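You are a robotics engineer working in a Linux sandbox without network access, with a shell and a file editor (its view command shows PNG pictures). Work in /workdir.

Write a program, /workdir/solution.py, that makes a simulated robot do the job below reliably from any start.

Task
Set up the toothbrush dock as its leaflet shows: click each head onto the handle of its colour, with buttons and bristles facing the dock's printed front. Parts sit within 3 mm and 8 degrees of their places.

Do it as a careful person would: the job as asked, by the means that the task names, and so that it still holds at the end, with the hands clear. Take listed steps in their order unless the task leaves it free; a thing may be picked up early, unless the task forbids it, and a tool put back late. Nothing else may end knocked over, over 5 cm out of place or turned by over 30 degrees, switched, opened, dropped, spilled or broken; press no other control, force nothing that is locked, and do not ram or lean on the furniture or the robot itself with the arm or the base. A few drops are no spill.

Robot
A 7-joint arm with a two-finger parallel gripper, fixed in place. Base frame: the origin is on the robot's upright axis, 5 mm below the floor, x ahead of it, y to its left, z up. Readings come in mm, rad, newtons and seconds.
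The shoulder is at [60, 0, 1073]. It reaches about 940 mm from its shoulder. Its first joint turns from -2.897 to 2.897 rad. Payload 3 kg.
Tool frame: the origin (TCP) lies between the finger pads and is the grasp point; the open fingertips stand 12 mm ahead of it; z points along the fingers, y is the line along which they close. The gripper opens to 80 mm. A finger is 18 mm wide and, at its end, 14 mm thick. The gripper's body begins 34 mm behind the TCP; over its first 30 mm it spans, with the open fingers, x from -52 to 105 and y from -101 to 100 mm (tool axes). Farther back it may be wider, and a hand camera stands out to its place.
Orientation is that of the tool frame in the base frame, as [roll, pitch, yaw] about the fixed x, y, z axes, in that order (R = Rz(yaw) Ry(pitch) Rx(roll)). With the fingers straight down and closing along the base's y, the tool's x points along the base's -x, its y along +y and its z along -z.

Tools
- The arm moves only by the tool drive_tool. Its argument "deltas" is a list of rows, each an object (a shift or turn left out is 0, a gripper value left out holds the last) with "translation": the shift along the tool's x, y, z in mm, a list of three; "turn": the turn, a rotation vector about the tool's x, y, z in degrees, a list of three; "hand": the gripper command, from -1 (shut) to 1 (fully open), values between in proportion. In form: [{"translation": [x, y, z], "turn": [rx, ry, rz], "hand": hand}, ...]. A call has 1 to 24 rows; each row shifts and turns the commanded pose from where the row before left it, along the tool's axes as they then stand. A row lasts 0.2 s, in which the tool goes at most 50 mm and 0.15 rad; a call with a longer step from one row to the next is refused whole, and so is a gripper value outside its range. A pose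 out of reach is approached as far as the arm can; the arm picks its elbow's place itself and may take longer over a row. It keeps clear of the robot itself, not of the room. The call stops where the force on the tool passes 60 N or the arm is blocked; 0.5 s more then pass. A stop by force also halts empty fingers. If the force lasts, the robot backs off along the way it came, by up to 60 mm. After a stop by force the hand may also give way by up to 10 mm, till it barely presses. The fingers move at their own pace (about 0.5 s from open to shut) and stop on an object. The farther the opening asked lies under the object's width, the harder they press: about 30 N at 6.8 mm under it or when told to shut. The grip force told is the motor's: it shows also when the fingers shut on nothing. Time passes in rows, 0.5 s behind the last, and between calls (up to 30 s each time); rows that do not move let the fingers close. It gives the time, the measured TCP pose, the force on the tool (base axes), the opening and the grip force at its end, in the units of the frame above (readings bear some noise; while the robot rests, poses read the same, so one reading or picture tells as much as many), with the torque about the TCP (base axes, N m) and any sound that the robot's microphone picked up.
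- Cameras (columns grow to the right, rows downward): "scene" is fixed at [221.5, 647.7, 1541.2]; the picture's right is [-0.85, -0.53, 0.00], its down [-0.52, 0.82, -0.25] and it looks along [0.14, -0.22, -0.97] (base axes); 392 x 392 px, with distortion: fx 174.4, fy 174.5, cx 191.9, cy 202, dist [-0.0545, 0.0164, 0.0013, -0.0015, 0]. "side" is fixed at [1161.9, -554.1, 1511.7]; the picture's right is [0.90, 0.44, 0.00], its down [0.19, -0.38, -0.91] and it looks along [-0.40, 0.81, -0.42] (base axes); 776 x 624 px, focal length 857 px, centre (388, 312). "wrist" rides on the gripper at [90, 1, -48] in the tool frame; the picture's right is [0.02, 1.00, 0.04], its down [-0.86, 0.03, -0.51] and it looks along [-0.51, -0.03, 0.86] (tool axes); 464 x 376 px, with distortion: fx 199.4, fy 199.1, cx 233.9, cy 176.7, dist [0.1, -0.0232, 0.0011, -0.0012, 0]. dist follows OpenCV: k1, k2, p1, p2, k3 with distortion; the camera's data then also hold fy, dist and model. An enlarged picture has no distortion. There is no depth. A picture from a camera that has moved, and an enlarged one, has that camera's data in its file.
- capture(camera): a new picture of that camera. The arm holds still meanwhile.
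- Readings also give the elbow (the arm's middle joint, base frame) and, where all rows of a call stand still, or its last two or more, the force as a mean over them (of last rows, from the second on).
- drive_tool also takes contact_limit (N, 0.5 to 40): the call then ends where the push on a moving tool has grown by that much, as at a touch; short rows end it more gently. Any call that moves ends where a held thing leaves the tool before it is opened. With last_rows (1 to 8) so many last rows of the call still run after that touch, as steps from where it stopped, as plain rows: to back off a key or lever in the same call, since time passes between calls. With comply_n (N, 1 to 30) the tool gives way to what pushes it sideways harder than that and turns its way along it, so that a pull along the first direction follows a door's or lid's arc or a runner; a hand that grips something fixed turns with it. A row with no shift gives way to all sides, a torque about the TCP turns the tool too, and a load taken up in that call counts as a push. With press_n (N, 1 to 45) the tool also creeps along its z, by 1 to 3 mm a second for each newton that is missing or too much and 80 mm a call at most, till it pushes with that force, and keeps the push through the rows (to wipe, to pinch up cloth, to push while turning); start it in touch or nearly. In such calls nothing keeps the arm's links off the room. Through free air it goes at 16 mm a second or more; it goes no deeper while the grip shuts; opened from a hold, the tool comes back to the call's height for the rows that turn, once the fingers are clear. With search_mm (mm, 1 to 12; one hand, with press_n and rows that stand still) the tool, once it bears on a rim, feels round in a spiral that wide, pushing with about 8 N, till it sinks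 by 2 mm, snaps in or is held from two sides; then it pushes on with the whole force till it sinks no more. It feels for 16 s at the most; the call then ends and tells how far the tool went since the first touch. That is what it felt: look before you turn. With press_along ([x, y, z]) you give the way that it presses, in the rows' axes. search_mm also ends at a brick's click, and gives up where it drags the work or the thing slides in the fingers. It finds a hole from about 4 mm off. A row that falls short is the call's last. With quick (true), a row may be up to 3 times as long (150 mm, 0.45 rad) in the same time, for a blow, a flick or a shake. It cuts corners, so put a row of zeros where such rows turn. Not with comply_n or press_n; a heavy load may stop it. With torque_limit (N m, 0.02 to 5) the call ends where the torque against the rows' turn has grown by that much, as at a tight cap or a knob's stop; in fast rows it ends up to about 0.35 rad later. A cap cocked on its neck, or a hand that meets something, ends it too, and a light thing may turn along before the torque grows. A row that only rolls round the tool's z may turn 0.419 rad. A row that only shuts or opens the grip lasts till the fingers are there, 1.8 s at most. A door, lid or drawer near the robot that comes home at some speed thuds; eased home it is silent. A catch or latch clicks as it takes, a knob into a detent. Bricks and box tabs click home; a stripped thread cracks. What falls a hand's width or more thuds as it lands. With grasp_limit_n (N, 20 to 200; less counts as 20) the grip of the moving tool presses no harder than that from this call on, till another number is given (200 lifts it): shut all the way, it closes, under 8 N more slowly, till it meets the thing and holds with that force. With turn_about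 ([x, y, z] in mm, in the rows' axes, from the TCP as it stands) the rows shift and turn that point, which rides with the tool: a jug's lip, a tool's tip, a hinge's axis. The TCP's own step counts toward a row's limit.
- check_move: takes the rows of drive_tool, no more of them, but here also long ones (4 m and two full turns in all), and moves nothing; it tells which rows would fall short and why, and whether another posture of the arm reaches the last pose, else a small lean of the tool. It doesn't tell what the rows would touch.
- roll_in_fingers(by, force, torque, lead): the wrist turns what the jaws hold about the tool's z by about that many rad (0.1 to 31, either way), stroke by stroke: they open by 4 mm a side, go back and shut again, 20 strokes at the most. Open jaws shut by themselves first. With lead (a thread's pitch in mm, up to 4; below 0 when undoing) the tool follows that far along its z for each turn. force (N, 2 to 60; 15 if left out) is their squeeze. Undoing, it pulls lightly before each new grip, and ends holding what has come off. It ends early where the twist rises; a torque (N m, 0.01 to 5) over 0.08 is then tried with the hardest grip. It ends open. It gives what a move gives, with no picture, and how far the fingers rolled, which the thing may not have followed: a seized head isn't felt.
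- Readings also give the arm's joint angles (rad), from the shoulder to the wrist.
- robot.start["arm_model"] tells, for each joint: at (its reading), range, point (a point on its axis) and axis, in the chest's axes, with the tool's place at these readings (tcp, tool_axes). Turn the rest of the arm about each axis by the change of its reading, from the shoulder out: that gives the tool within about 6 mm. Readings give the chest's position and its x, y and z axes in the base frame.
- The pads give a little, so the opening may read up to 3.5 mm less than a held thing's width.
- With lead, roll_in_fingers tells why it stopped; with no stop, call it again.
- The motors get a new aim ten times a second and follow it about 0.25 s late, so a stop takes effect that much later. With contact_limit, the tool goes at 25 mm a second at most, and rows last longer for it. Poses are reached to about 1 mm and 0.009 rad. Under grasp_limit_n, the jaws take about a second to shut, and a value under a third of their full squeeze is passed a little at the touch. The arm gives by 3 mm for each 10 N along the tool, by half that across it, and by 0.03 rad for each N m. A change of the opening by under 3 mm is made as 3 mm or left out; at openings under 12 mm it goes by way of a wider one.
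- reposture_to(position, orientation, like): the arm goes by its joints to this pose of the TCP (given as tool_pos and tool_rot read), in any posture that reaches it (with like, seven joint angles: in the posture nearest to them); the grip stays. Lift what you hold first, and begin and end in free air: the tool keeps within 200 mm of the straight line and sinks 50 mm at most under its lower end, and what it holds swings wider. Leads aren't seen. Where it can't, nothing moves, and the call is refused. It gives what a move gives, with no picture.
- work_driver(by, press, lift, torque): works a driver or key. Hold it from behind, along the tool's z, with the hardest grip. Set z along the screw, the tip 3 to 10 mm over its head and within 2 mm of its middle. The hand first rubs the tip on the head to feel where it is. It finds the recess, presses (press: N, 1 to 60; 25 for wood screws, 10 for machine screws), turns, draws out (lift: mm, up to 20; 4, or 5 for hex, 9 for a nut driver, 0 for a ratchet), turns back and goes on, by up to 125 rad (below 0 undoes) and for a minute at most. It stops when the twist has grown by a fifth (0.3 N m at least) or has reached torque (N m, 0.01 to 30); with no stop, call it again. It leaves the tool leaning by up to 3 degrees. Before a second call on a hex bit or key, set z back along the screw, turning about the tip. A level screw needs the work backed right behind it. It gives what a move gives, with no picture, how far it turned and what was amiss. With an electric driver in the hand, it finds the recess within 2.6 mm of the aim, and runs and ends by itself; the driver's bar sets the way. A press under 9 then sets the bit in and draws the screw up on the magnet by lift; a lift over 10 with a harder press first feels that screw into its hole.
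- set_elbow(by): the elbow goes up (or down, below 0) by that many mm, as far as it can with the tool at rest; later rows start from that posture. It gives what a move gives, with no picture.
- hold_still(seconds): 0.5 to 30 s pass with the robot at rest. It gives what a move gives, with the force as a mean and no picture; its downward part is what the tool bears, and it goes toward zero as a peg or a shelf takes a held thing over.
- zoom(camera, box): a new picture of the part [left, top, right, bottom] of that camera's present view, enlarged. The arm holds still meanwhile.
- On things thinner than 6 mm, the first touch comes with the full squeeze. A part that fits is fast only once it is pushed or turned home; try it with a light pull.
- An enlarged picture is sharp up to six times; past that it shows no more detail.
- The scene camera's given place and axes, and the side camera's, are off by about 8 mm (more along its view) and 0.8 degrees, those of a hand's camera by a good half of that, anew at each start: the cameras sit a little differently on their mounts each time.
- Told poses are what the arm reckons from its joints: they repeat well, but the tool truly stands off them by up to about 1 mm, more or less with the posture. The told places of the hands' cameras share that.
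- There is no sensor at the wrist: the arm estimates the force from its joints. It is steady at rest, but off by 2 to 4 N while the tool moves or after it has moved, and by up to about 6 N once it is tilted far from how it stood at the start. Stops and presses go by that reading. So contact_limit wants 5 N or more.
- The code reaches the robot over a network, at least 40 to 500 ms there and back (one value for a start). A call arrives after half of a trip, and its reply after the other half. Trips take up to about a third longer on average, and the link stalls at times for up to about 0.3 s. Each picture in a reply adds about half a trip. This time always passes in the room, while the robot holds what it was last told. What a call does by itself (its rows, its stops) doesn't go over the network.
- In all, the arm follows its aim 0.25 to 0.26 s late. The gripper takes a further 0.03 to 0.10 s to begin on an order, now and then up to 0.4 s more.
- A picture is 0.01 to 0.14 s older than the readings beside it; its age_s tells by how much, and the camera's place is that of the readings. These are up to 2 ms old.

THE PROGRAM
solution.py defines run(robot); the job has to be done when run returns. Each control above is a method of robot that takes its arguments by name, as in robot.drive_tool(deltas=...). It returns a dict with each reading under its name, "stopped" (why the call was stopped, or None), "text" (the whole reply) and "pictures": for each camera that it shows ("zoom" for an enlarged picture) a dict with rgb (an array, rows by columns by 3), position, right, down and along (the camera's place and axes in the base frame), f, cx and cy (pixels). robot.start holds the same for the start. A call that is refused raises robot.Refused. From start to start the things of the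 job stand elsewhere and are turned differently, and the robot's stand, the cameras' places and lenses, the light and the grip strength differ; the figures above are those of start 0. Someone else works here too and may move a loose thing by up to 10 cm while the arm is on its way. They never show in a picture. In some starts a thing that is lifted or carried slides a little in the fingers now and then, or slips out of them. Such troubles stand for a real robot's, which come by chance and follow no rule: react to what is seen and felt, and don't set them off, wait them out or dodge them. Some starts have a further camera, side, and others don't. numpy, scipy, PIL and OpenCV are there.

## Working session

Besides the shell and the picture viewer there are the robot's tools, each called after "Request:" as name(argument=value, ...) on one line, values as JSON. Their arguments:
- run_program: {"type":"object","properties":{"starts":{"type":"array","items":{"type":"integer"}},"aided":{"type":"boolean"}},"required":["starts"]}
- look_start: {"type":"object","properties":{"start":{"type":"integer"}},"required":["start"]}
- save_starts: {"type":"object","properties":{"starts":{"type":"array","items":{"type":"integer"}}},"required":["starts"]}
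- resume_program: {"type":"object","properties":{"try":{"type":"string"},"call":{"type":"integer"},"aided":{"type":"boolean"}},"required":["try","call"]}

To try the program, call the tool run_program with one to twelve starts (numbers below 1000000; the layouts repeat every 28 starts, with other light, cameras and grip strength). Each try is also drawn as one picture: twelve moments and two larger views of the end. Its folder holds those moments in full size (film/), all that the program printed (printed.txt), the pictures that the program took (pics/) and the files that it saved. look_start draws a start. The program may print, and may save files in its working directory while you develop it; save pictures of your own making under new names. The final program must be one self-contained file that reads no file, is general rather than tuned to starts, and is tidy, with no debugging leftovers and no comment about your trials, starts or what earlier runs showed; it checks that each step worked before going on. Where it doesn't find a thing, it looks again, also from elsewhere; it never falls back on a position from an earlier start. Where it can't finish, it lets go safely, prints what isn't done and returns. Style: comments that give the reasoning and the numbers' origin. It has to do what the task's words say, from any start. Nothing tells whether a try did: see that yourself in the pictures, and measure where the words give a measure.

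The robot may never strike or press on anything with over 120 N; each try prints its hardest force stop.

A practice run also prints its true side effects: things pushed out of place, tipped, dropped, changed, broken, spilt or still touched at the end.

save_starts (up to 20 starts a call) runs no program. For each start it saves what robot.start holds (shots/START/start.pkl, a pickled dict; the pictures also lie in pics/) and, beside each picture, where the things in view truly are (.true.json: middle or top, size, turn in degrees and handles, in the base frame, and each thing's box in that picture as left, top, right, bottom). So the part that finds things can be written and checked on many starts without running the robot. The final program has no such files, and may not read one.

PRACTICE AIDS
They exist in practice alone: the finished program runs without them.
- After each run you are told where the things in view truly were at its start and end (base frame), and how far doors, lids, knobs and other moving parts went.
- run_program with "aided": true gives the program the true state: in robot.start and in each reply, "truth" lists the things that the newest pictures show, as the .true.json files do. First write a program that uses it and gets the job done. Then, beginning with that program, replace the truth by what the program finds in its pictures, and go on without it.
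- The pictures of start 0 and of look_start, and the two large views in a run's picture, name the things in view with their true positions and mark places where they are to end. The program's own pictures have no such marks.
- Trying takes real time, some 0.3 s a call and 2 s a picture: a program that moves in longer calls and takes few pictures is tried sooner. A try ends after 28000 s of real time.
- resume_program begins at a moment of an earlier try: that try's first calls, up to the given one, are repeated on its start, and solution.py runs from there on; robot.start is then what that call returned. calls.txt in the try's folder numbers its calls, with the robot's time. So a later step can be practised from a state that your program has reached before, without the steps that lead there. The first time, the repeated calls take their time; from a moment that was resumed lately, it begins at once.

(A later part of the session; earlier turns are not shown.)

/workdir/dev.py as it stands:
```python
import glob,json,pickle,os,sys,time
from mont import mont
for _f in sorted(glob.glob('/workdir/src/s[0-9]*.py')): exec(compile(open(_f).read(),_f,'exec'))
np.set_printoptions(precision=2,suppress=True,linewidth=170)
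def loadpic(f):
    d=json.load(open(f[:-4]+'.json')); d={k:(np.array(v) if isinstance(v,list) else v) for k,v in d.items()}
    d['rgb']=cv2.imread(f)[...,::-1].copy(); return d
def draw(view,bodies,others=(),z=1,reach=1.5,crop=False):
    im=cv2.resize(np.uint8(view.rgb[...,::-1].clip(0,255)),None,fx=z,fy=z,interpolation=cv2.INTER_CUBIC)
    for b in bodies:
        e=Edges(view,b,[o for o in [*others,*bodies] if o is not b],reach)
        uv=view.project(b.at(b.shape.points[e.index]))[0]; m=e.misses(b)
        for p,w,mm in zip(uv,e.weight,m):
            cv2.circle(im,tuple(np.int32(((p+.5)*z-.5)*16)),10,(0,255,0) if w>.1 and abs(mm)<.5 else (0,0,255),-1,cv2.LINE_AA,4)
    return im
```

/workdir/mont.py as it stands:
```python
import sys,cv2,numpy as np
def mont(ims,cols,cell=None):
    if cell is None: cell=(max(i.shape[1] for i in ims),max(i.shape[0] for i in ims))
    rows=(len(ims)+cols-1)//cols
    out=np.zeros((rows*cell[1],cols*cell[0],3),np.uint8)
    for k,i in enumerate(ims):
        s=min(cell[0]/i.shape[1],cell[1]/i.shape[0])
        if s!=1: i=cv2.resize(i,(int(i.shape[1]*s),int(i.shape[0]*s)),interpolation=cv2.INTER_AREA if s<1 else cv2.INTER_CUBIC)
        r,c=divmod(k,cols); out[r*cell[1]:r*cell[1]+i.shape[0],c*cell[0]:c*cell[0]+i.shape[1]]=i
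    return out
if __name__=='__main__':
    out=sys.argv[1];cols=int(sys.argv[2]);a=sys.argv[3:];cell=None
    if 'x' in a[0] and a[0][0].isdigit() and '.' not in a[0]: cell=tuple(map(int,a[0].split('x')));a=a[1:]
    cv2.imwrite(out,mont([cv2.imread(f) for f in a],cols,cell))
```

Request:
run_program(starts=[0,1,2,3,4,6,7,8,9,10,12,13], aided=true)

```text
start 0: the program ran to its end; ended at 37 s after 25 calls; force stops 0; side effects: none; picture: runs/005_start0/film.png
truly, at the start (base frame, mm): toothbrush dock middle [547.0, 575.0, 848.0], turned -23.0 degrees; teal toothbrush handle middle [220.0, 792.0, 900.0], turned 99.0 degrees; pink toothbrush handle middle [167.0, 825.0, 900.0], turned -94.0 degrees; yellow brush head middle [121.0, 747.0, 862.0], turned 176.0 degrees; yellow brush head middle [138.0, 694.0, 862.0], turned 27.0 degrees; clear brush cover middle [287.0, 740.0, 870.0], turned 31.0 degrees; floss box middle [259.0, 645.0, 851.0], turned -146.0 degrees; toothpaste tube middle [304.0, 630.0, 885.0], turned -149.0 degrees; rinse cup middle [356.0, 718.0, 865.0], turned -54.0 degrees; teal brush head middle [193.0, 669.0, 862.0], turned -119.0 degrees; pink brush head middle [189.0, 705.0, 862.0], turned -80.0 degrees
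truly, at the end (base frame, mm): toothbrush dock middle [547.0, 575.0, 848.0], turned -23.0 degrees; teal toothbrush handle middle [220.0, 792.0, 900.0], turned 99.0 degrees; pink toothbrush handle middle [167.0, 825.0, 900.0], turned -94.0 degrees; yellow brush head middle [121.0, 747.0, 862.0], turned 176.0 degrees; yellow brush head middle [138.0, 694.0, 862.0], turned 27.0 degrees; clear brush cover middle [287.0, 740.0, 870.0], turned 31.0 degrees; floss box middle [259.0, 645.0, 851.0], turned -146.0 degrees; toothpaste tube middle [304.0, 630.0, 885.0], turned -149.0 degrees; rinse cup middle [356.0, 718.0, 865.0], turned -54.0 degrees; teal brush head middle [193.0, 669.0, 862.0], turned -119.0 degrees; pink brush head middle [189.0, 705.0, 862.0], turned -80.0 degrees; toothbrush tray middle [232.0, 728.0, 835.0], turned -31.0 degrees; scale tare button middle [372.0, 837.0, 844.0], slid to -0.0 (shut 0.0, open 2.0); sponge middle [208.0, 983.0, 842.0]; scale middle [387.0, 939.0, 834.0], turned -41.0 degrees; tumbler middle [497.0, 785.0, 875.0], turned -45.0 degrees
truly, parts that move: printer power key slides from 0 (shut) to 2 (open) mm: -0 at the start, -0 to -0 on the way, -0 at the end; next name key slides from 0 (shut) to 2 (open) mm: -0 at the start, -0 to -0 on the way, -0 at the end; print key slides from 0 (shut) to 2 (open) mm: -0 at the start, -0 to -0 on the way, -0 at the end; scale tare button slides from 0 (shut) to 2 (open) mm: -0 at the start, -0 to -0 on the way, -0 at the end
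True 0 0 39 [-0.4 -0.  -0.3] [0.803, 0.625, 0.119, 1.157, -0.07, 1.365, -0.26] 250
True 0 0 22 [-0.6 -0.2 -0.5] [0.654, 0.161, 0.173, 2.023, 0.154, 0.635, -0.461] 227
True 0 0 42 [-0.5  0.3 -0.3] [0.911, 0.667, -0.007, 1.196, 0.005, 1.279, 0.956] 208
True 0 0 31 [-0.4  0.8 -1.3] [0.649, 0.75, 0.354, 1.098, -0.244, 1.33, -1.597] 208
True 0 0 13 [-0.2 -0.  -0.8] [0.581, 0.867, 0.578, 0.965, -0.431, 1.412, -3.086] 208
True 5 0 35 [-0.3  0.8 -0.4] [0.922, 0.747, 0.661, 1.108, -0.456, 1.332, -2.606] 252
True 0 0 30 [-0.2  0.7 -1.3] [1.002, 0.723, 0.447, 1.086, -0.297, 1.389, -1.325] 240
True 0 0 44 [-0.1  0.1 -0.2] [1.152, 0.611, 0.267, 1.197, -0.159, 1.354, 0.079] 251
True 0 0 29 [-0.5 -0.1 -0.3] [1.035, 0.154, 0.309, 1.967, -0.066, 0.768, 0.042] 244
True 0 0 26 [-0.9  0.5 -0.5] [1.332, 0.682, 0.098, 1.091, -0.061, 1.372, 1.485] 240

start 1: the program ran to its end; ended at 33 s after 25 calls; force stops 0; side effects: none; picture: runs/005_start1/film.png
truly, at the start (base frame, mm): toothbrush dock middle [475.0, 424.0, 837.0], turned -13.0 degrees; teal toothbrush handle middle [198.0, 689.0, 889.0], turned 141.0 degrees; pink toothbrush handle middle [142.0, 716.0, 889.0], turned -113.0 degrees; yellow brush head middle [79.0, 610.0, 851.0], turned -169.0 degrees; yellow brush head middle [208.0, 545.0, 851.0], turned -100.0 degrees; clear brush cover middle [250.0, 640.0, 859.0], turned -163.0 degrees; floss box middle [250.0, 535.0, 840.0], turned -69.0 degrees; toothpaste tube middle [297.0, 532.0, 873.0], turned -161.0 degrees; rinse cup middle [322.0, 607.0, 854.0], turned 73.0 degrees; teal brush head middle [157.0, 564.0, 851.0], turned -74.0 degrees; pink brush head middle [150.0, 614.0, 851.0], turned 33.0 degrees
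truly, at the end (base frame, mm): toothbrush dock middle [475.0, 424.0, 837.0], turned -13.0 degrees; teal toothbrush handle middle [198.0, 689.0, 889.0], turned 141.0 degrees; pink toothbrush handle middle [142.0, 716.0, 889.0], turned -113.0 degrees; yellow brush head middle [79.0, 610.0, 851.0], turned -169.0 degrees; yellow brush head middle [208.0, 545.0, 851.0], turned -100.0 degrees; clear brush cover middle [250.0, 640.0, 859.0], turned -163.0 degrees; floss box middle [250.0, 535.0, 840.0], turned -69.0 degrees; toothpaste tube middle [297.0, 532.0, 873.0], turned -161.0 degrees; rinse cup middle [322.0, 607.0, 854.0], turned 73.0 degrees; teal brush head middle [157.0, 564.0, 851.0], turned -74.0 degrees; pink brush head middle [150.0, 614.0, 851.0], turned 33.0 degrees; toothbrush tray middle [215.0, 625.0, 824.0], turned -26.0 degrees; sponge middle [55.0, 848.0, 830.0]; tumbler middle [430.0, 710.0, 861.0], turned -31.0 degrees; scale middle [322.0, 867.0, 823.0], turned 22.0 degrees; scale tare button middle [405.0, 808.0, 833.0], slid to -0.0 (shut 0.0, open 2.0)
truly, parts that move: next name key slides from 0 (shut) to 2 (open) mm: -0 at the start, -0 to -0 on the way, -0 at the end; printer power key slides from 0 (shut) to 2 (open) mm: -0 at the start, -0 to -0 on the way, -0 at the end; print key slides from 0 (shut) to 2 (open) mm: -0 at the start, -0 to -0 on the way, -0 at the end; left drawer slides from 0 (shut) to 340 (open) mm: 50.5 at the start, 50.5 to 50.5 on the way, 50.5 at the end; scale tare button slides from 0 (shut) to 2 (open) mm: -0 at the start, -0 to -0 on the way, -0 at the end
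True 0 0 47 [ 0.2 -0.6  0.3] [0.969, 0.094, -0.175, 1.967, 0.017, 1.087, -0.564] 250
True 0 0 22 [-0.6 -1.   0.5] [0.991, -0.239, -0.326, 2.487, 0.25, 0.618, -0.862] 229
True 0 0 41 [-0.3 -1.2  0.3] [0.963, 0.127, -0.145, 2.039, 0.023, 0.981, 0.689] 208
True 0 0 42 [ 0.1 -0.3  0.7] [0.808, 0.182, -0.005, 1.963, 0.0, 0.997, -1.941] 208
True 20 15 3 [ 0.1 -0.1  1.3] [0.712, 0.094, 0.152, 2.271, -0.072, 0.428, -3.396] 185
True 0 0 39 [-0.6  0.1  1. ] [1.073, 0.312, 0.304, 1.679, -0.101, 1.168, -2.726] 251
True 0 0 48 [-0.3  0.1  1.3] [1.114, 0.244, 0.178, 1.794, -0.044, 1.108, -1.428] 240
True 0 0 49 [-0.3  0.3  0.8] [1.22, 0.178, 0.122, 1.855, -0.023, 1.107, 0.016] 251
True 0 0 23 [-0.3 -0.5  0.4] [1.292, -0.194, 0.042, 2.402, 0.014, 0.672, -0.014] 245
True 0 0 25 [-0.3 -0.5  0.9] [1.288, 0.216, 0.127, 1.829, -0.033, 1.101, 1.484] 240

start 2: the program ran to its end; ended at 28 s after 25 calls; force stops 0; side effects: none; picture: runs/005_start2/film.png
truly, at the start (base frame, mm): toothbrush dock middle [641.0, 296.0, 848.0], turned -38.0 degrees; teal toothbrush handle middle [457.0, 607.0, 900.0], turned -103.0 degrees; pink toothbrush handle middle [422.0, 657.0, 900.0], turned -121.0 degrees; yellow brush head middle [362.0, 590.0, 862.0], turned 148.0 degrees; yellow brush head middle [345.0, 547.0, 862.0], turned -5.0 degrees; clear brush cover middle [482.0, 531.0, 870.0], turned 21.0 degrees; floss box middle [455.0, 465.0, 851.0], turned 174.0 degrees; toothpaste tube middle [464.0, 426.0, 884.0], turned -33.0 degrees; rinse cup middle [525.0, 484.0, 865.0], turned -16.0 degrees; teal brush head middle [401.0, 536.0, 862.0], turned -75.0 degrees; pink brush head middle [417.0, 507.0, 862.0], turned -129.0 degrees; toothbrush tray middle [440.0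, 544.0, 836.0], turned -56.0 degrees; scale tare button middle [549.0, 633.0, 845.0], slid to -0.0 (shut 0.0, open 2.0)
truly, at the end (base frame, mm): toothbrush dock middle [641.0, 296.0, 848.0], turned -38.0 degrees; teal toothbrush handle middle [457.0, 607.0, 900.0], turned -103.0 degrees; pink toothbrush handle middle [422.0, 657.0, 900.0], turned -121.0 degrees; yellow brush head middle [362.0, 590.0, 862.0], turned 148.0 degrees; yellow brush head middle [345.0, 547.0, 862.0], turned -5.0 degrees; clear brush cover middle [482.0, 531.0, 870.0], turned 21.0 degrees; floss box middle [455.0, 465.0, 851.0], turned 174.0 degrees; toothpaste tube middle [464.0, 426.0, 884.0], turned -33.0 degrees; rinse cup middle [525.0, 484.0, 865.0], turned -16.0 degrees; teal brush head middle [401.0, 536.0, 862.0], turned -75.0 degrees; pink brush head middle [417.0, 507.0, 862.0], turned -129.0 degrees; toothbrush tray middle [440.0, 544.0, 836.0], turned -56.0 degrees; scale tare button middle [549.0, 633.0, 845.0], slid to -0.0 (shut 0.0, open 2.0); tumbler middle [651.0, 567.0, 869.0], turned -13.0 degrees; scale middle [587.0, 727.0, 835.0], turned -55.0 degrees; sponge middle [443.0, 914.0, 842.0]
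truly, parts that move: scale tare button slides from 0 (shut) to 2 (open) mm: -0 at the start, -0 to -0 on the way, -0 at the end; print key slides from 0 (shut) to 2 (open) mm: -0 at the start, -0 to -0 on the way, -0 at the end; next name key slides from 0 (shut) to 2 (open) mm: -0 at the start, -0 to -0 on the way, -0 at the end; printer power key slides from 0 (shut) to 2 (open) mm: -0 at the start, -0 to -0 on the way, -0 at the end; left drawer slides from 0 (shut) to 340 (open) mm: 57.7 at the start, 57.7 to 57.7 on the way, 57.7 at the end
True 0 0 52 [0.2 0.3 0.3] [0.667, 0.241, -0.204, 1.733, 0.054, 1.171, -0.466] 254
True 0 0 21 [-0.8 -1.3 -1. ] [0.62, -0.124, -0.234, 2.351, 0.25, 0.618, -0.703] 230
True 0 0 47 [ 0.  -0.2  0.3] [0.745, 0.302, -0.26, 1.765, 0.086, 1.084, 0.773] 211
True 0 0 48 [-0.4 -0.6  0. ] [0.41, 0.326, 0.065, 1.717, -0.028, 1.096, -1.817] 211
True 0 0 5 [-0.1 -0.2  0. ] [0.288, 0.38, 0.243, 1.649, -0.103, 1.122, -3.321] 211
True 0 0 38 [ 0.7 -0.2  0.4] [0.674, 0.452, 0.34, 1.445, -0.159, 1.274, -2.714] 255
True 0 0 53 [-0.2 -0.3  0.4] [0.731, 0.332, 0.18, 1.632, -0.065, 1.182, -1.426] 244
True 0 0 53 [ 0.  -0.   0.2] [0.883, 0.269, 0.084, 1.688, -0.019, 1.18, 0.014] 255
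True 0 0 26 [ 0.5 -0.2  0.3] [0.866, -0.113, 0.091, 2.278, 0.014, 0.716, -0.009] 247
True 0 0 25 [-0.4  0.3 -0. ] [1.016, 0.342, 0.01, 1.607, -0.003, 1.192, 1.464] 244

start 3: the program ran to its end; ended at 34 s after 25 calls; force stops 0; side effects: none; picture: runs/005_start3/film.png
truly, at the start (base frame, mm): toothbrush dock middle [648.0, 205.0, 839.0], turned -43.0 degrees; teal toothbrush handle middle [443.0, 534.0, 892.0], turned 34.0 degrees; pink toothbrush handle middle [395.0, 574.0, 892.0], turned -77.0 degrees; yellow brush head middle [337.0, 490.0, 853.0], turned 154.0 degrees; yellow brush head middle [388.0, 434.0, 853.0], turned -77.0 degrees; clear brush cover middle [472.0, 487.0, 861.0], turned -173.0 degrees; floss box middle [460.0, 406.0, 842.0], turned -140.0 degrees; toothpaste tube middle [502.0, 359.0, 876.0], turned -130.0 degrees; rinse cup middle [548.0, 431.0, 856.0], turned 4.0 degrees; teal brush head middle [360.0, 460.0, 853.0], turned 27.0 degrees; pink brush head middle [427.0, 427.0, 853.0], turned -122.0 degrees; toothbrush tray middle [445.0, 468.0, 826.0], turned -40.0 degrees
truly, at the end (base frame, mm): toothbrush dock middle [648.0, 205.0, 839.0], turned -43.0 degrees; teal toothbrush handle middle [443.0, 534.0, 892.0], turned 34.0 degrees; pink toothbrush handle middle [395.0, 574.0, 892.0], turned -77.0 degrees; yellow brush head middle [337.0, 490.0, 853.0], turned 154.0 degrees; yellow brush head middle [388.0, 434.0, 853.0], turned -77.0 degrees; clear brush cover middle [472.0, 487.0, 861.0], turned -173.0 degrees; floss box middle [460.0, 406.0, 842.0], turned -140.0 degrees; toothpaste tube middle [502.0, 359.0, 876.0], turned -130.0 degrees; rinse cup middle [548.0, 431.0, 856.0],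 turned 4.0 degrees; teal brush head middle [360.0, 460.0, 853.0], turned 27.0 degrees; pink brush head middle [427.0, 427.0, 853.0], turned -122.0 degrees; toothbrush tray middle [445.0, 468.0, 826.0], turned -40.0 degrees; scale tare button middle [572.0, 534.0, 835.0], slid to -0.0 (shut 0.0, open 2.0); scale middle [602.0, 632.0, 825.0], turned -50.0 degrees; tumbler middle [687.0, 485.0, 862.0], turned -91.0 degrees; sponge middle [408.0, 800.0, 832.0]
truly, parts that move: printer power key slides from 0 (shut) to 2 (open) mm: -0 at the start, -0 to -0 on the way, -0 at the end; next name key slides from 0 (shut) to 2 (open) mm: -0 at the start, -0 to -0 on the way, -0 at the end; print key slides from 0 (shut) to 2 (open) mm: -0 at the start, -0 to -0 on the way, -0 at the end; left drawer slides from 0 (shut) to 340 (open) mm: 0 at the start, 0 to 0 on the way, 0 at the end; scale tare button slides from 0 (shut) to 2 (open) mm: -0 at the start, -0 to -0 on the way, -0 at the end
True 0 0 49 [-0.1  0.1  0.3] [0.977, 0.204, -0.672, 1.862, 0.141, 1.126, -0.565] 253
True 0 0 21 [-0.2  0.4 -0.3] [0.937, -0.229, -0.696, 2.436, 0.08, 0.585, -0.651] 231
True 0 0 44 [-0.1  0.2  0.2] [0.979, 0.274, -0.651, 1.892, 0.19, 1.038, 0.649] 210
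True 0 0 44 [0.  0.6 0.2] [0.66, 0.262, -0.349, 1.859, 0.105, 1.04, -1.953] 210
True 0 5 3 [ 0.3  0.1 -0.7] [0.506, 0.353, -0.157, 1.74, 0.058, 1.054, -3.459] 200
True 0 0 38 [-0.6  0.2 -0.2] [0.808, 0.237, 0.059, 1.763, -0.016, 1.143, -2.793] 254
True 0 0 47 [-0.3  0.9 -0.7] [0.913, 0.164, -0.11, 1.895, 0.023, 1.082, -1.473] 243
True 0 0 48 [-0.5  0.3 -1. ] [0.997, 0.117, -0.12, 1.93, 0.019, 1.094, -0.009] 254
True 0 0 24 [-0.7  0.2 -1.1] [1.049, -0.26, -0.164, 2.463, -0.07, 0.674, 0.054] 247
True 0 0 25 [-0.7  0.4 -1.1] [1.009, 0.178, -0.065, 1.874, 0.007, 1.089, 1.459] 243

start 4: the program ran to its end; ended at 32 s after 25 calls; force stops 0; side effects: none; picture: runs/005_start4/film.png
truly, at the start (base frame, mm): toothbrush dock middle [682.0, 355.0, 851.0], turned -48.0 degrees; teal toothbrush handle middle [391.0, 669.0, 906.0], turned -55.0 degrees; pink toothbrush handle middle [343.0, 715.0, 906.0], turned -109.0 degrees; yellow brush head middle [344.0, 545.0, 866.0], turned -107.0 degrees; yellow brush head middle [303.0, 593.0, 866.0], turned 8.0 degrees; clear brush cover middle [428.0, 604.0, 874.0], turned 5.0 degrees; floss box middle [392.0, 500.0, 854.0], turned -113.0 degrees; toothpaste tube middle [438.0, 481.0, 889.0], turned -2.0 degrees; rinse cup middle [493.0, 544.0, 869.0], turned 47.0 degrees; teal brush head middle [270.0, 635.0, 866.0], turned 153.0 degrees; pink brush head middle [319.0, 567.0, 866.0], turned -80.0 degrees; toothbrush tray middle [387.0, 600.0, 837.0], turned -44.0 degrees
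truly, at the end (base frame, mm): toothbrush dock middle [682.0, 355.0, 851.0], turned -48.0 degrees; teal toothbrush handle middle [391.0, 669.0, 906.0], turned -55.0 degrees; pink toothbrush handle middle [343.0, 715.0, 906.0], turned -109.0 degrees; yellow brush head middle [344.0, 545.0, 866.0], turned -107.0 degrees; yellow brush head middle [303.0, 593.0, 866.0], turned 8.0 degrees; clear brush cover middle [428.0, 604.0, 874.0], turned 5.0 degrees; floss box middle [392.0, 500.0, 854.0], turned -113.0 degrees; toothpaste tube middle [438.0, 481.0, 889.0], turned -2.0 degrees; rinse cup middle [493.0, 544.0, 869.0], turned 47.0 degrees; teal brush head middle [270.0, 635.0, 866.0], turned 153.0 degrees; pink brush head middle [319.0, 567.0, 866.0], turned -80.0 degrees; toothbrush tray middle [387.0, 600.0, 837.0], turned -44.0 degrees; scale tare button middle [603.0, 697.0, 846.0], slid to -0.0 (shut 0.0, open 2.0); scale middle [599.0, 799.0, 836.0], turned -30.0 degrees; sponge middle [391.0, 931.0, 843.0]; tumbler middle [692.0, 659.0, 871.0], turned -40.0 degrees
truly, parts that move: print key slides from 0 (shut) to 2 (open) mm: -0 at the start, -0 to -0 on the way, -0 at the end; next name key slides from 0 (shut) to 2 (open) mm: -0 at the start, -0 to -0 on the way, -0 at the end; printer power key slides from 0 (shut) to 2 (open) mm: -0 at the start, -0 to -0 on the way, -0 at the end; tape cover turns from 0 (shut) to 115 (open) degrees: -0 at the start, -0 to -0 on the way, -0 at the end; scale tare button slides from 0 (shut) to 2 (open) mm: -0 at the start, -0 to -0 on the way, -0 at the end
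True 0 0 58 [0.1 0.2 0.8] [0.785, 0.504, -0.34, 1.372, 0.175, 1.295, -0.297] 250
True 0 0 19 [-0.6 -0.   0.4] [0.834, 0.056, -0.346, 2.155, 0.182, 0.6, -0.372] 229
True 0 0 49 [-0.1  0.4  0.4] [0.899, 0.567, -0.456, 1.414, 0.25, 1.222, 0.908] 208
True 0 0 55 [0.5 0.5 0. ] [0.552, 0.569, -0.037, 1.351, 0.017, 1.223, -1.616] 208
True 0 0 18 [ 0.1 -0.3  0.3] [0.403, 0.607, 0.195, 1.297, -0.12, 1.246, -3.096] 208
True 0 0 39 [ 0.1  0.9 -0.6] [0.808, 0.525, 0.342, 1.34, -0.178, 1.307, -2.704] 251
True 0 0 55 [0.1 0.4 0.1] [0.867, 0.421, 0.168, 1.504, -0.068, 1.22, -1.417] 240
True 0 0 55 [-0.4  0.7  0.2] [1.07, 0.351, -0.01, 1.576, 0.003, 1.213, -0.007] 251
True 0 0 26 [ 0.  -0.7 -0.6] [1.059, -0.042, 0.002, 2.199, -0.002, 0.719, -0.003] 244
True 0 0 26 [-0.4  0.4  0.7] [1.197, 0.396, -0.084, 1.536, 0.03, 1.21, 1.443] 240

start 6: the program ran to its end; ended at 30 s after 25 calls; force stops 0; side effects: none; picture: runs/005_start6/film.png
truly, at the start (base frame, mm): toothbrush dock middle [500.0, 417.0, 847.0], turned -38.0 degrees; teal toothbrush handle middle [215.0, 687.0, 898.0], turned 15.0 degrees; pink toothbrush handle middle [167.0, 723.0, 898.0], turned -104.0 degrees; yellow brush head middle [123.0, 649.0, 861.0], turned 152.0 degrees; yellow brush head middle [144.0, 595.0, 861.0], turned -94.0 degrees; clear brush cover middle [263.0, 650.0, 868.0], turned 140.0 degrees; floss box middle [228.0, 552.0, 850.0], turned -111.0 degrees; toothpaste tube middle [278.0, 520.0, 882.0], turned 19.0 degrees; rinse cup middle [311.0, 585.0, 863.0], turned 171.0 degrees; teal brush head middle [213.0, 585.0, 861.0], turned -134.0 degrees; pink brush head middle [151.0, 624.0, 861.0], turned 16.0 degrees; toothbrush tray middle [219.0, 623.0, 834.0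], turned -38.0 degrees
truly, at the end (base frame, mm): toothbrush dock middle [500.0, 417.0, 847.0], turned -38.0 degrees; teal toothbrush handle middle [215.0, 687.0, 898.0], turned 15.0 degrees; pink toothbrush handle middle [167.0, 723.0, 898.0], turned -104.0 degrees; yellow brush head middle [123.0, 649.0, 861.0], turned 152.0 degrees; yellow brush head middle [144.0, 595.0, 861.0], turned -94.0 degrees; clear brush cover middle [263.0, 650.0, 868.0], turned 140.0 degrees; floss box middle [228.0, 552.0, 850.0], turned -111.0 degrees; toothpaste tube middle [278.0, 520.0, 882.0], turned 19.0 degrees; rinse cup middle [311.0, 585.0, 863.0], turned 171.0 degrees; teal brush head middle [213.0, 585.0, 861.0], turned -134.0 degrees; pink brush head middle [151.0, 624.0, 861.0], turned 16.0 degrees; toothbrush tray middle [219.0, 623.0, 834.0], turned -38.0 degrees; sponge middle [139.0, 910.0, 841.0]; tumbler middle [479.0, 679.0, 874.0], turned -61.0 degrees; scale middle [429.0, 864.0, 834.0], turned 5.0 degrees; scale tare button middle [491.0, 783.0, 844.0], slid to -0.0 (shut 0.0, open 2.0)
truly, parts that move: print key slides from 0 (shut) to 2 (open) mm: -0 at the start, -0 to -0 on the way, -0 at the end; next name key slides from 0 (shut) to 2 (open) mm: -0 at the start, -0 to -0 on the way, -0 at the end; printer power key slides from 0 (shut) to 2 (open) mm: -0 at the start, -0 to -0 on the way, -0 at the end; left drawer slides from 0 (shut) to 340 (open) mm: 0 at the start, 0 to 0 on the way, 0 at the end; scale tare button slides from 0 (shut) to 2 (open) mm: -0 at the start, -0 to -0 on the way, -0 at the end
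True 0 0 49 [0.7 0.3 0.7] [1.098, 0.101, -0.323, 1.923, 0.038, 1.127, -0.147] 254
True 0 0 16 [-0.4 -0.1  0.1] [1.141, -0.323, -0.389, 2.557, -0.138, 0.543, -0.049] 229
True 0 0 44 [-0.  -0.1  0. ] [1.101, 0.195, -0.3, 1.916, 0.066, 1.038, 1.086] 212
True 0 0 44 [-0.   0.4  0.2] [0.888, 0.182, -0.145, 1.927, 0.03, 1.037, -1.58] 212
True 0 0 21 [-0.1  0.1 -0.4] [0.735, 0.258, 0.04, 1.817, -0.009, 1.068, -3.096] 212
True 0 0 38 [ 0.1  0.7 -0.6] [1.105, 0.377, 0.225, 1.545, -0.091, 1.232, -2.759] 255
True 0 0 51 [-0.1  0.6 -0.6] [1.211, 0.248, 0.031, 1.749, -0.007, 1.141, -1.464] 244
True 0 0 51 [0.3 0.8 0. ] [1.332, 0.194, -0.007, 1.794, 0.005, 1.152, 0.01] 255
True 0 0 25 [-0.   0.1  0.1] [1.318, -0.185, 0.01, 2.36, -0.005, 0.702, 0.017] 246
True 0 0 25 [-0.5  0.1 -0.1] [1.421, 0.29, -0.033, 1.688, 0.014, 1.168, 1.47] 244

start 7: the program ran to its end; ended at 30 s after 25 calls; force stops 0; side effects: none; picture: runs/005_start7/film.png
truly, at the start (base frame, mm): toothbrush dock middle [638.0, 204.0, 838.0], turned -58.0 degrees; teal toothbrush handle middle [447.0, 512.0, 887.0], turned 14.0 degrees; pink toothbrush handle middle [415.0, 561.0, 887.0], turned -82.0 degrees; yellow brush head middle [378.0, 412.0, 851.0], turned -149.0 degrees; yellow brush head middle [335.0, 482.0, 851.0], turned 6.0 degrees; clear brush cover middle [470.0, 454.0, 858.0], turned -47.0 degrees; floss box middle [439.0, 374.0, 841.0], turned 178.0 degrees; toothpaste tube middle [452.0, 340.0, 872.0], turned -8.0 degrees; rinse cup middle [525.0, 403.0, 854.0], turned 74.0 degrees; teal brush head middle [360.0, 507.0, 851.0], turned 126.0 degrees; pink brush head middle [358.0, 447.0, 851.0], turned -87.0 degrees; toothbrush tray middle [431.0, 453.0, 826.0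], turned -57.0 degrees
truly, at the end (base frame, mm): toothbrush dock middle [638.0, 204.0, 838.0], turned -58.0 degrees; teal toothbrush handle middle [447.0, 512.0, 887.0], turned 14.0 degrees; pink toothbrush handle middle [415.0, 561.0, 887.0], turned -82.0 degrees; yellow brush head middle [378.0, 412.0, 851.0], turned -149.0 degrees; yellow brush head middle [335.0, 482.0, 851.0], turned 6.0 degrees; clear brush cover middle [470.0, 454.0, 858.0], turned -47.0 degrees; floss box middle [439.0, 374.0, 841.0], turned 178.0 degrees; toothpaste tube middle [452.0, 340.0, 872.0], turned -8.0 degrees; rinse cup middle [525.0, 403.0, 854.0], turned 74.0 degrees; teal brush head middle [360.0, 507.0, 851.0], turned 126.0 degrees; pink brush head middle [358.0, 447.0, 851.0], turned -87.0 degrees; toothbrush tray middle [431.0, 453.0, 826.0], turned -57.0 degrees; scale tare button middle [543.0, 543.0, 835.0], slid to -0.0 (shut 0.0, open 2.0); sponge middle [364.0, 730.0, 833.0]; scale middle [591.0, 633.0, 825.0], turned -60.0 degrees; tumbler middle [692.0, 500.0, 863.0], turned -26.0 degrees
truly, parts that move: print key slides from 0 (shut) to 2 (open) mm: -0 at the start, -0 to -0 on the way, -0 at the end; next name key slides from 0 (shut) to 2 (open) mm: -0 at the start, -0 to -0 on the way, -0 at the end; printer power key slides from 0 (shut) to 2 (open) mm: -0 at the start, -0 to -0 on the way, -0 at the end; scale tare button slides from 0 (shut) to 2 (open) mm: -0 at the start, -0 to -0 on the way, -0 at the end
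True 0 0 48 [ 0.2 -0.5  0.5] [0.447, 0.126, -0.087, 1.915, 0.014, 1.108, -0.204] 252
True 0 0 15 [0.7 0.7 0.1] [0.433, -0.251, -0.115, 2.536, 0.101, 0.518, -0.321] 228
True 0 0 43 [0.6 0.7 0.5] [0.417, 0.211, -0.024, 1.913, 0.007, 1.016, 1.052] 210
True 0 0 43 [0.3 0.5 0.3] [0.152, 0.218, 0.192, 1.908, -0.045, 1.019, -1.588] 210
True 0 0 17 [ 0.5 -0.2  0.5] [0.079, 0.297, 0.307, 1.806, -0.105, 1.056, -3.105] 210
True 0 0 38 [0.4 0.2 0.3] [0.368, 0.216, 0.529, 1.826, -0.127, 1.134, -2.724] 253
True 0 0 46 [ 0.2 -0.2 -0.3] [0.391, 0.096, 0.417, 1.993, -0.042, 1.058, -1.443] 242
True 0 0 47 [0.5 0.3 0.6] [0.473, 0.038, 0.419, 2.03, -0.016, 1.077, 0.021] 253
True 0 0 24 [ 0.4 -0.3 -0.3] [0.513, -0.365, 0.374, 2.541, 0.202, 0.688, -0.14] 244
True 0 0 24 [0.8 0.5 1. ] [0.405, 0.141, 0.581, 1.948, -0.091, 1.077, 1.545] 242

start 8: the program ran to its end; ended at 37 s after 25 calls; force stops 0; side effects: none; picture: runs/005_start8/film.png
truly, at the start (base frame, mm): toothbrush dock middle [671.0, 310.0, 845.0], turned -52.0 degrees; teal toothbrush handle middle [435.0, 609.0, 895.0], turned -90.0 degrees; pink toothbrush handle middle [391.0, 649.0, 895.0], turned -149.0 degrees; yellow brush head middle [399.0, 502.0, 858.0], turned -122.0 degrees; yellow brush head middle [361.0, 563.0, 858.0], turned 17.0 degrees; clear brush cover middle [482.0, 556.0, 865.0], turned 57.0 degrees; floss box middle [456.0, 484.0, 847.0], turned 138.0 degrees; toothpaste tube middle [483.0, 440.0, 879.0], turned -9.0 degrees; rinse cup middle [531.0, 497.0, 861.0], turned 121.0 degrees; teal brush head middle [380.0, 528.0, 858.0], turned -74.0 degrees; pink brush head middle [342.0, 585.0, 858.0], turned 163.0 degrees; toothbrush tray middle [434.0, 546.0, 832.0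], turned -42.0 degrees
truly, at the end (base frame, mm): toothbrush dock middle [671.0, 310.0, 845.0], turned -52.0 degrees; teal toothbrush handle middle [435.0, 609.0, 895.0], turned -90.0 degrees; pink toothbrush handle middle [391.0, 649.0, 895.0], turned -149.0 degrees; yellow brush head middle [399.0, 502.0, 858.0], turned -122.0 degrees; yellow brush head middle [361.0, 563.0, 858.0], turned 17.0 degrees; clear brush cover middle [482.0, 556.0, 865.0], turned 57.0 degrees; floss box middle [456.0, 484.0, 847.0], turned 138.0 degrees; toothpaste tube middle [483.0, 440.0, 879.0], turned -9.0 degrees; rinse cup middle [531.0, 497.0, 861.0], turned 121.0 degrees; teal brush head middle [380.0, 528.0, 858.0], turned -74.0 degrees; pink brush head middle [342.0, 585.0, 858.0], turned 163.0 degrees; toothbrush tray middle [434.0, 546.0, 832.0], turned -42.0 degrees; sponge middle [391.0, 788.0, 839.0]; scale tare button middle [620.0, 603.0, 842.0], slid to -0.0 (shut 0.0, open 2.0); scale middle [619.0, 705.0, 832.0], turned -32.0 degrees; tumbler middle [733.0, 566.0, 866.0], turned -73.0 degrees
truly, parts that move: printer power key slides from 0 (shut) to 2 (open) mm: -0 at the start, -0 to -0 on the way, -0 at the end; next name key slides from 0 (shut) to 2 (open) mm: -0 at the start, -0 to -0 on the way, -0 at the end; print key slides from 0 (shut) to 2 (open) mm: -0 at the start, -0 to -0 on the way, -0 at the end; left drawer slides from 0 (shut) to 340 (open) mm: 0 at the start, 0 to 0 on the way, 0 at the end; scale tare button slides from 0 (shut) to 2 (open) mm: -0 at the start, -0 to -0 on the way, -0 at the end
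True 0 0 54 [0.2 0.5 1.1] [0.855, 0.386, -0.447, 1.573, 0.18, 1.225, -0.291] 252
True 0 0 17 [-0.6 -0.3  1.1] [0.908, -0.054, -0.461, 2.293, 0.099, 0.557, -0.295] 228
True 0 0 48 [-0.2 -0.3  0.8] [0.944, 0.464, -0.522, 1.59, 0.243, 1.155, 0.929] 210
True 0 0 51 [-0.5  0.6  1.3] [0.578, 0.452, -0.134, 1.543, 0.061, 1.152, -1.632] 210
True 0 0 19 [0.2 0.3 1.2] [0.424, 0.506, 0.091, 1.454, -0.052, 1.18, -3.11] 210
True 0 0 38 [-0.3  0.1  0.6] [0.775, 0.443, 0.229, 1.454, -0.105, 1.253, -2.74] 253
True 0 0 52 [ 0.7 -0.1  0.9] [0.834, 0.339, 0.07, 1.627, -0.026, 1.175, -1.449] 242
True 0 0 52 [0.1 0.5 1.2] [0.983, 0.265, -0.023, 1.703, 0.007, 1.169, -0.007] 253
True 0 0 25 [-0.1  0.4  1. ] [0.976, -0.113, -0.012, 2.29, 0.003, 0.702, -0.005] 245
True 0 0 25 [-0.   0.4  1.1] [1.121, 0.332, -0.096, 1.639, 0.03, 1.171, 1.447] 242

start 9: the program ran to its end; ended at 34 s after 25 calls; force stops 0; side effects: none; picture: runs/005_start9/film.png
truly, at the start (base frame, mm): toothbrush dock middle [537.0, 546.0, 849.0], turned -31.0 degrees; teal toothbrush handle middle [211.0, 743.0, 904.0], turned -62.0 degrees; pink toothbrush handle middle [156.0, 776.0, 904.0], turned -96.0 degrees; yellow brush head middle [184.0, 613.0, 864.0], turned -103.0 degrees; yellow brush head middle [158.0, 669.0, 864.0], turned 16.0 degrees; clear brush cover middle [267.0, 717.0, 872.0], turned 152.0 degrees; floss box middle [247.0, 581.0, 852.0], turned 94.0 degrees; toothpaste tube middle [300.0, 571.0, 887.0], turned -52.0 degrees; rinse cup middle [320.0, 639.0, 867.0], turned 130.0 degrees; teal brush head middle [121.0, 697.0, 864.0], turned 158.0 degrees; pink brush head middle [185.0, 645.0, 864.0], turned -65.0 degrees
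truly, at the end (base frame, mm): toothbrush dock middle [537.0, 546.0, 849.0], turned -31.0 degrees; teal toothbrush handle middle [211.0, 743.0, 904.0], turned -62.0 degrees; pink toothbrush handle middle [156.0, 776.0, 904.0], turned -96.0 degrees; yellow brush head middle [184.0, 613.0, 864.0], turned -103.0 degrees; yellow brush head middle [158.0, 669.0, 864.0], turned 16.0 degrees; clear brush cover middle [267.0, 717.0, 872.0], turned 152.0 degrees; floss box middle [247.0, 581.0, 852.0], turned 94.0 degrees; toothpaste tube middle [300.0, 571.0, 887.0], turned -52.0 degrees; rinse cup middle [320.0, 639.0, 867.0], turned 130.0 degrees; teal brush head middle [121.0, 697.0, 864.0], turned 158.0 degrees; pink brush head middle [185.0, 645.0, 864.0], turned -65.0 degrees; toothbrush tray middle [224.0, 675.0, 835.0], turned -31.0 degrees; scale tare button middle [312.0, 811.0, 844.0], slid to -0.0 (shut 0.0, open 2.0); scale middle [296.0, 911.0, 834.0], turned -23.0 degrees; tumbler middle [472.0, 788.0, 870.0], turned -32.0 degrees; sponge middle [105.0, 998.0, 841.0]
truly, parts that move: print key slides from 0 (shut) to 2 (open) mm: -0 at the start, -0 to -0 on the way, -0 at the end; next name key slides from 0 (shut) to 2 (open) mm: -0 at the start, -0 to -0 on the way, -0 at the end; printer power key slides from 0 (shut) to 2 (open) mm: -0 at the start, -0 to -0 on the way, -0 at the end; scale tare button slides from 0 (shut) to 2 (open) mm: -0 at the start, -0 to -0 on the way, -0 at the end
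True 0 0 59 [-0.  -0.8  0.7] [0.803, 0.517, 0.086, 1.33, -0.042, 1.3, -0.14] 250
True 0 0 19 [ 0.4 -0.6 -0. ] [0.724, 0.079, 0.112, 2.133, 0.096, 0.588, -0.267] 228
True 0 0 47 [ 0.8 -0.7  0.1] [0.897, 0.562, -0.016, 1.365, 0.01, 1.211, 1.075] 207
True 0 0 56 [ 0.1 -0.3 -0.1] [0.599, 0.625, 0.361, 1.307, -0.223, 1.248, -1.461] 207
True 0 0 20 [ 1.6 -0.3 -0.4] [0.478, 0.731, 0.606, 1.213, -0.408, 1.316, -2.934] 207
True 0 0 39 [ 2.2 -1.  -0.1] [0.819, 0.653, 0.728, 1.276, -0.424, 1.367, -2.592] 251
True 0 0 56 [0.9 0.5 0.6] [0.853, 0.503, 0.529, 1.454, -0.258, 1.251, -1.311] 240
True 0 0 55 [ 0.7 -0.2  0.6] [1.025, 0.407, 0.365, 1.529, -0.15, 1.23, 0.091] 251
True 0 0 26 [ 1.6 -0.4 -0.1] [0.929, -0.007, 0.393, 2.164, 0.002, 0.719, -0.005] 244
True 0 0 26 [0.5 0.4 0.3] [1.194, 0.452, 0.243, 1.47, -0.115, 1.232, 1.524] 240

start 10: the program ran to its end; ended at 32 s after 25 calls; force stops 0; side effects: none; picture: runs/005_start10/film.png
truly, at the start (base frame, mm): toothbrush dock middle [567.0, 545.0, 837.0], turned -48.0 degrees; teal toothbrush handle middle [250.0, 798.0, 892.0], turned -128.0 degrees; pink toothbrush handle middle [195.0, 834.0, 892.0], turned -129.0 degrees; yellow brush head middle [126.0, 764.0, 851.0], turned 170.0 degrees; yellow brush head middle [157.0, 712.0, 851.0], turned 13.0 degrees; clear brush cover middle [312.0, 747.0, 859.0], turned -103.0 degrees; floss box middle [293.0, 653.0, 840.0], turned -19.0 degrees; toothpaste tube middle [329.0, 621.0, 875.0], turned -78.0 degrees; rinse cup middle [375.0, 720.0, 854.0], turned -142.0 degrees; teal brush head middle [216.0, 670.0, 851.0], turned -124.0 degrees; pink brush head middle [216.0, 706.0, 851.0], turned -59.0 degrees
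truly, at the end (base frame, mm): toothbrush dock middle [567.0, 545.0, 837.0], turned -48.0 degrees; teal toothbrush handle middle [250.0, 798.0, 892.0], turned -128.0 degrees; pink toothbrush handle middle [195.0, 834.0, 892.0], turned -129.0 degrees; yellow brush head middle [126.0, 764.0, 851.0], turned 170.0 degrees; yellow brush head middle [157.0, 712.0, 851.0], turned 13.0 degrees; clear brush cover middle [312.0, 747.0, 859.0], turned -103.0 degrees; floss box middle [293.0, 653.0, 840.0], turned -19.0 degrees; toothpaste tube middle [329.0, 621.0, 875.0], turned -78.0 degrees; rinse cup middle [375.0, 720.0, 854.0], turned -142.0 degrees; teal brush head middle [216.0, 670.0, 851.0], turned -124.0 degrees; pink brush head middle [216.0, 706.0, 851.0], turned -59.0 degrees; toothbrush tray middle [258.0, 729.0, 823.0], turned -34.0 degrees; scale tare button middle [386.0, 860.0, 832.0], slid to -0.0 (shut 0.0, open 2.0); tumbler middle [510.0, 808.0, 857.0], turned -37.0 degrees; scale middle [416.0, 957.0, 821.0], turned -50.0 degrees; sponge middle [225.0, 1056.0, 829.0]
truly, parts that move: next name key slides from 0 (shut) to 2 (open) mm: -0 at the start, -0 to -0 on the way, -0 at the end; printer power key slides from 0 (shut) to 2 (open) mm: -0 at the start, -0 to -0 on the way, -0 at the end; print key slides from 0 (shut) to 2 (open) mm: -0 at the start, -0 to -0 on the way, -0 at the end; scale tare button slides from 0 (shut) to 2 (open) mm: -0 at the start, -0 to -0 on the way, -0 at the end
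True 0 0 51 [-0.7  0.9 -0.4] [0.86, 0.586, -0.017, 1.244, 0.012, 1.316, 0.108] 253
True 0 0 17 [-0.6  0.5 -0.9] [0.895, 0.133, -0.028, 2.101, -0.079, 0.56, 0.195] 228
True 0 0 31 [-1.   0.1 -0.6] [0.986, 0.689, -0.176, 1.192, 0.12, 1.274, 1.306] 211
True 0 0 45 [-0.6  0.3  0.1] [0.648, 0.684, 0.25, 1.21, -0.164, 1.271, -1.234] 211
True 0 0 20 [0.  0.2 0.1] [0.59, 0.848, 0.445, 0.976, -0.333, 1.379, -2.742] 211
True 0 0 4 [-1.7 -0.3 -0.5] [1.061, 0.916, 0.555, 0.771, -0.433, 1.538, -2.67] 254
True 0 0 41 [-0.7  0.3 -0.1] [0.991, 0.677, 0.398, 1.169, -0.25, 1.346, -1.344] 243
True 0 0 58 [-1.2  0.2 -0.1] [1.157, 0.552, 0.223, 1.311, -0.122, 1.29, 0.07] 254
True 0 0 27 [-0.3  1.5 -0.2] [1.072, 0.131, 0.255, 2.023, -0.056, 0.731, 0.038] 245
True 0 0 25 [-1.4  0.7 -0.5] [1.347, 0.648, 0.059, 1.173, -0.035, 1.319, 1.478] 243

start 12: the program ran to its end; ended at 31 s after 25 calls; force stops 0; side effects: none; picture: runs/005_start12/film.png
truly, at the start (base frame, mm): toothbrush dock middle [687.0, 283.0, 838.0], turned -40.0 degrees; teal toothbrush handle middle [471.0, 657.0, 888.0], turned -57.0 degrees; pink toothbrush handle middle [433.0, 704.0, 888.0], turned -99.0 degrees; yellow brush head middle [370.0, 648.0, 851.0], turned 166.0 degrees; yellow brush head middle [415.0, 587.0, 851.0], turned -76.0 degrees; clear brush cover middle [511.0, 603.0, 859.0], turned 108.0 degrees; floss box middle [454.0, 513.0, 840.0], turned 121.0 degrees; toothpaste tube middle [491.0, 480.0, 873.0], turned 24.0 degrees; rinse cup middle [539.0, 524.0, 854.0], turned -42.0 degrees; teal brush head middle [383.0, 622.0, 851.0], turned 26.0 degrees; pink brush head middle [431.0, 562.0, 851.0], turned -121.0 degrees; toothbrush tray middle [459.0, 594.0,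 825.0], turned -51.0 degrees
truly, at the end (base frame, mm): toothbrush dock middle [687.0, 283.0, 838.0], turned -40.0 degrees; teal toothbrush handle middle [471.0, 657.0, 888.0], turned -57.0 degrees; pink toothbrush handle middle [433.0, 704.0, 888.0], turned -99.0 degrees; yellow brush head middle [370.0, 648.0, 851.0], turned 166.0 degrees; yellow brush head middle [415.0, 587.0, 851.0], turned -76.0 degrees; clear brush cover middle [511.0, 603.0, 859.0], turned 108.0 degrees; floss box middle [454.0, 513.0, 840.0], turned 121.0 degrees; toothpaste tube middle [491.0, 480.0, 873.0], turned 24.0 degrees; rinse cup middle [539.0, 524.0, 854.0], turned -42.0 degrees; teal brush head middle [383.0, 622.0, 851.0], turned 26.0 degrees; pink brush head middle [431.0, 562.0, 851.0], turned -121.0 degrees; toothbrush tray middle [459.0, 594.0, 825.0], turned -51.0 degrees; scale tare button middle [637.0, 645.0, 834.0], slid to -0.0 (shut 0.0, open 2.0); sponge middle [497.0, 831.0, 832.0]; scale middle [640.0, 747.0, 824.0], turned -34.0 degrees; tumbler middle [738.0, 588.0, 860.0], turned -85.0 degrees
truly, parts that move: printer power key slides from 0 (shut) to 2 (open) mm: -0 at the start, -0 to -0 on the way, -0 at the end; next name key slides from 0 (shut) to 2 (open) mm: -0 at the start, -0 to -0 on the way, -0 at the end; print key slides from 0 (shut) to 2 (open) mm: -0 at the start, -0 to -0 on the way, -0 at the end; scale tare button slides from 0 (shut) to 2 (open) mm: -0 at the start, -0 to -0 on the way, -0 at the end
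True 0 0 53 [-0.2 -0.5  0.4] [0.496, 0.377, -0.07, 1.569, 0.033, 1.199, -0.457] 250
True 0 0 21 [-0.5 -0.1 -0.4] [0.41, 0.017, -0.063, 2.22, 0.309, 0.62, -0.754] 229
True 0 0 49 [ 0.3 -0.1  0.1] [0.576, 0.438, -0.143, 1.593, 0.066, 1.121, 0.766] 208
True 0 0 49 [-0.4 -0.1  0.4] [0.262, 0.457, 0.201, 1.569, -0.096, 1.124, -1.785] 208
True 0 0 4 [ 0.6 -0.3  0. ] [0.115, 0.52, 0.412, 1.508, -0.222, 1.155, -3.271] 208
True 0 0 38 [-0.3  0.2 -0.7] [0.63, 0.682, 0.513, 1.169, -0.323, 1.367, -2.655] 251
True 0 0 56 [ 0.7  0.3 -0. ] [0.681, 0.545, 0.318, 1.367, -0.169, 1.257, -1.358] 240
True 0 0 57 [ 0.6  0.  -0.9] [0.895, 0.483, 0.105, 1.408, -0.056, 1.257, 0.038] 251
True 0 0 26 [0.7 0.6 0. ] [0.857, 0.073, 0.122, 2.089, -0.017, 0.717, 0.016] 244
True 0 0 26 [ 0.4 -0.1 -0.1] [1.019, 0.541, 0.012, 1.34, -0.005, 1.262, 1.456] 240

start 13: the program ran to its end; ended at 35 s after 25 calls; force stops 0; side effects: none; picture: runs/005_start13/film.png
truly, at the start (base frame, mm): toothbrush dock middle [662.0, 174.0, 844.0], turned -42.0 degrees; teal toothbrush handle middle [482.0, 542.0, 901.0], turned 105.0 degrees; pink toothbrush handle middle [442.0, 597.0, 901.0], turned -165.0 degrees; yellow brush head middle [334.0, 550.0, 859.0], turned 180.0 degrees; yellow brush head middle [426.0, 451.0, 859.0], turned -139.0 degrees; clear brush cover middle [503.0, 473.0, 868.0], turned 10.0 degrees; floss box middle [444.0, 376.0, 847.0], turned -42.0 degrees; toothpaste tube middle [496.0, 345.0, 884.0], turned 99.0 degrees; rinse cup middle [543.0, 404.0, 863.0], turned -163.0 degrees; teal brush head middle [393.0, 480.0, 859.0], turned -67.0 degrees; pink brush head middle [354.0, 495.0, 859.0], turned -10.0 degrees; toothbrush tray middle [466.0, 474.0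, 830.0], turned -54.0 degrees; scale tare button middle [655.0, 563.0, 839.0], slid to -0.0 (shut 0.0, open 2.0); tumbler middle [707.0, 470.0, 869.0], turned -83.0 degrees; scale middle [644.0, 665.0, 829.0], turned -27.0 degrees
truly, at the end (base frame, mm): toothbrush dock middle [662.0, 174.0, 844.0], turned -42.0 degrees; teal toothbrush handle middle [482.0, 542.0, 901.0], turned 105.0 degrees; pink toothbrush handle middle [442.0, 597.0, 901.0], turned -165.0 degrees; yellow brush head middle [334.0, 550.0, 859.0], turned 180.0 degrees; yellow brush head middle [426.0, 451.0, 859.0], turned -139.0 degrees; clear brush cover middle [503.0, 473.0, 868.0], turned 10.0 degrees; floss box middle [444.0, 376.0, 847.0], turned -42.0 degrees; toothpaste tube middle [496.0, 345.0, 884.0], turned 99.0 degrees; rinse cup middle [543.0, 404.0, 863.0], turned -163.0 degrees; teal brush head middle [393.0, 480.0, 859.0], turned -67.0 degrees; pink brush head middle [354.0, 495.0, 859.0], turned -10.0 degrees; toothbrush tray middle [466.0, 474.0, 830.0], turned -54.0 degrees; scale tare button middle [655.0, 563.0, 839.0], slid to -0.0 (shut 0.0, open 2.0); tumbler middle [707.0, 470.0, 869.0], turned -83.0 degrees; scale middle [644.0, 665.0, 829.0], turned -27.0 degrees; sponge middle [493.0, 829.0, 836.0]
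truly, parts that move: scale tare button slides from 0 (shut) to 2 (open) mm: -0 at the start, -0 to -0 on the way, -0 at the end; printer power key slides from 0 (shut) to 2 (open) mm: -0 at the start, -0 to -0 on the way, -0 at the end; next name key slides from 0 (shut) to 2 (open) mm: -0 at the start, -0 to -0 on the way, -0 at the end; print key slides from 0 (shut) to 2 (open) mm: -0 at the start, -0 to -0 on the way, -0 at the end; left drawer slides from 0 (shut) to 340 (open) mm: 42.2 at the start, 42.2 to 42.2 on the way, 42.2 at the end
True 0 0 49 [ 0.   0.5 -0.1] [0.593, 0.157, -0.335, 1.869, 0.058, 1.124, -0.597] 254
True 0 0 23 [ 0.2  0.2 -0.3] [0.541, -0.173, -0.393, 2.402, 0.251, 0.642, -0.876] 229
True 0 0 44 [0.2 0.1 0.3] [0.654, 0.204, -0.351, 1.923, 0.08, 1.026, 0.654] 212
True 0 0 46 [0.2 0.5 0.2] [0.333, 0.278, -0.07, 1.803, 0.024, 1.061, -1.984] 212
True 25 15 4 [-0.3  0.4 -0.1] [0.229, 0.136, 0.119, 2.215, -0.093, 0.356, -3.381] 193
True 0 0 38 [-0.2  1.  -0. ] [0.625, 0.244, 0.278, 1.747, -0.073, 1.159, -2.756] 255
True 0 0 48 [0.4 0.5 0.7] [0.644, 0.143, 0.168, 1.906, -0.024, 1.098, -1.459] 244
True 0 0 48 [0.5 0.5 0.7] [0.723, 0.054, 0.168, 1.99, -0.012, 1.098, 0.007] 255
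True 0 0 24 [ 0.2 -0.2 -0. ] [0.784, -0.326, 0.099, 2.519, 0.052, 0.682, -0.045] 245
True 0 0 24 [-0.1  0.4  1. ] [0.721, 0.131, 0.269, 1.925, -0.042, 1.087, 1.517] 244
```

```bash
cd /workdir
cat >> dev.py <<'E'
SS=[0,1,2,3,4,6,7,8,9,10,12,13]
def data(s): return pickle.load(open(f'/workdir/runs/005_start{s}/data.pkl','rb'))
def show(ims,cols,cell=None,name='a'): cv2.imwrite(f'/workdir/v/{name}.png',mont(ims,cols,cell))
E
python3 - <<'E'
from dev import *
show([data(s)['views'][12]['pic']['rgb'][...,::-1] for s in SS],4)
show([data(s)['views'][2]['pic']['rgb'][...,::-1] for s in SS],4,name='b')
E
```

```text
(no output)
```

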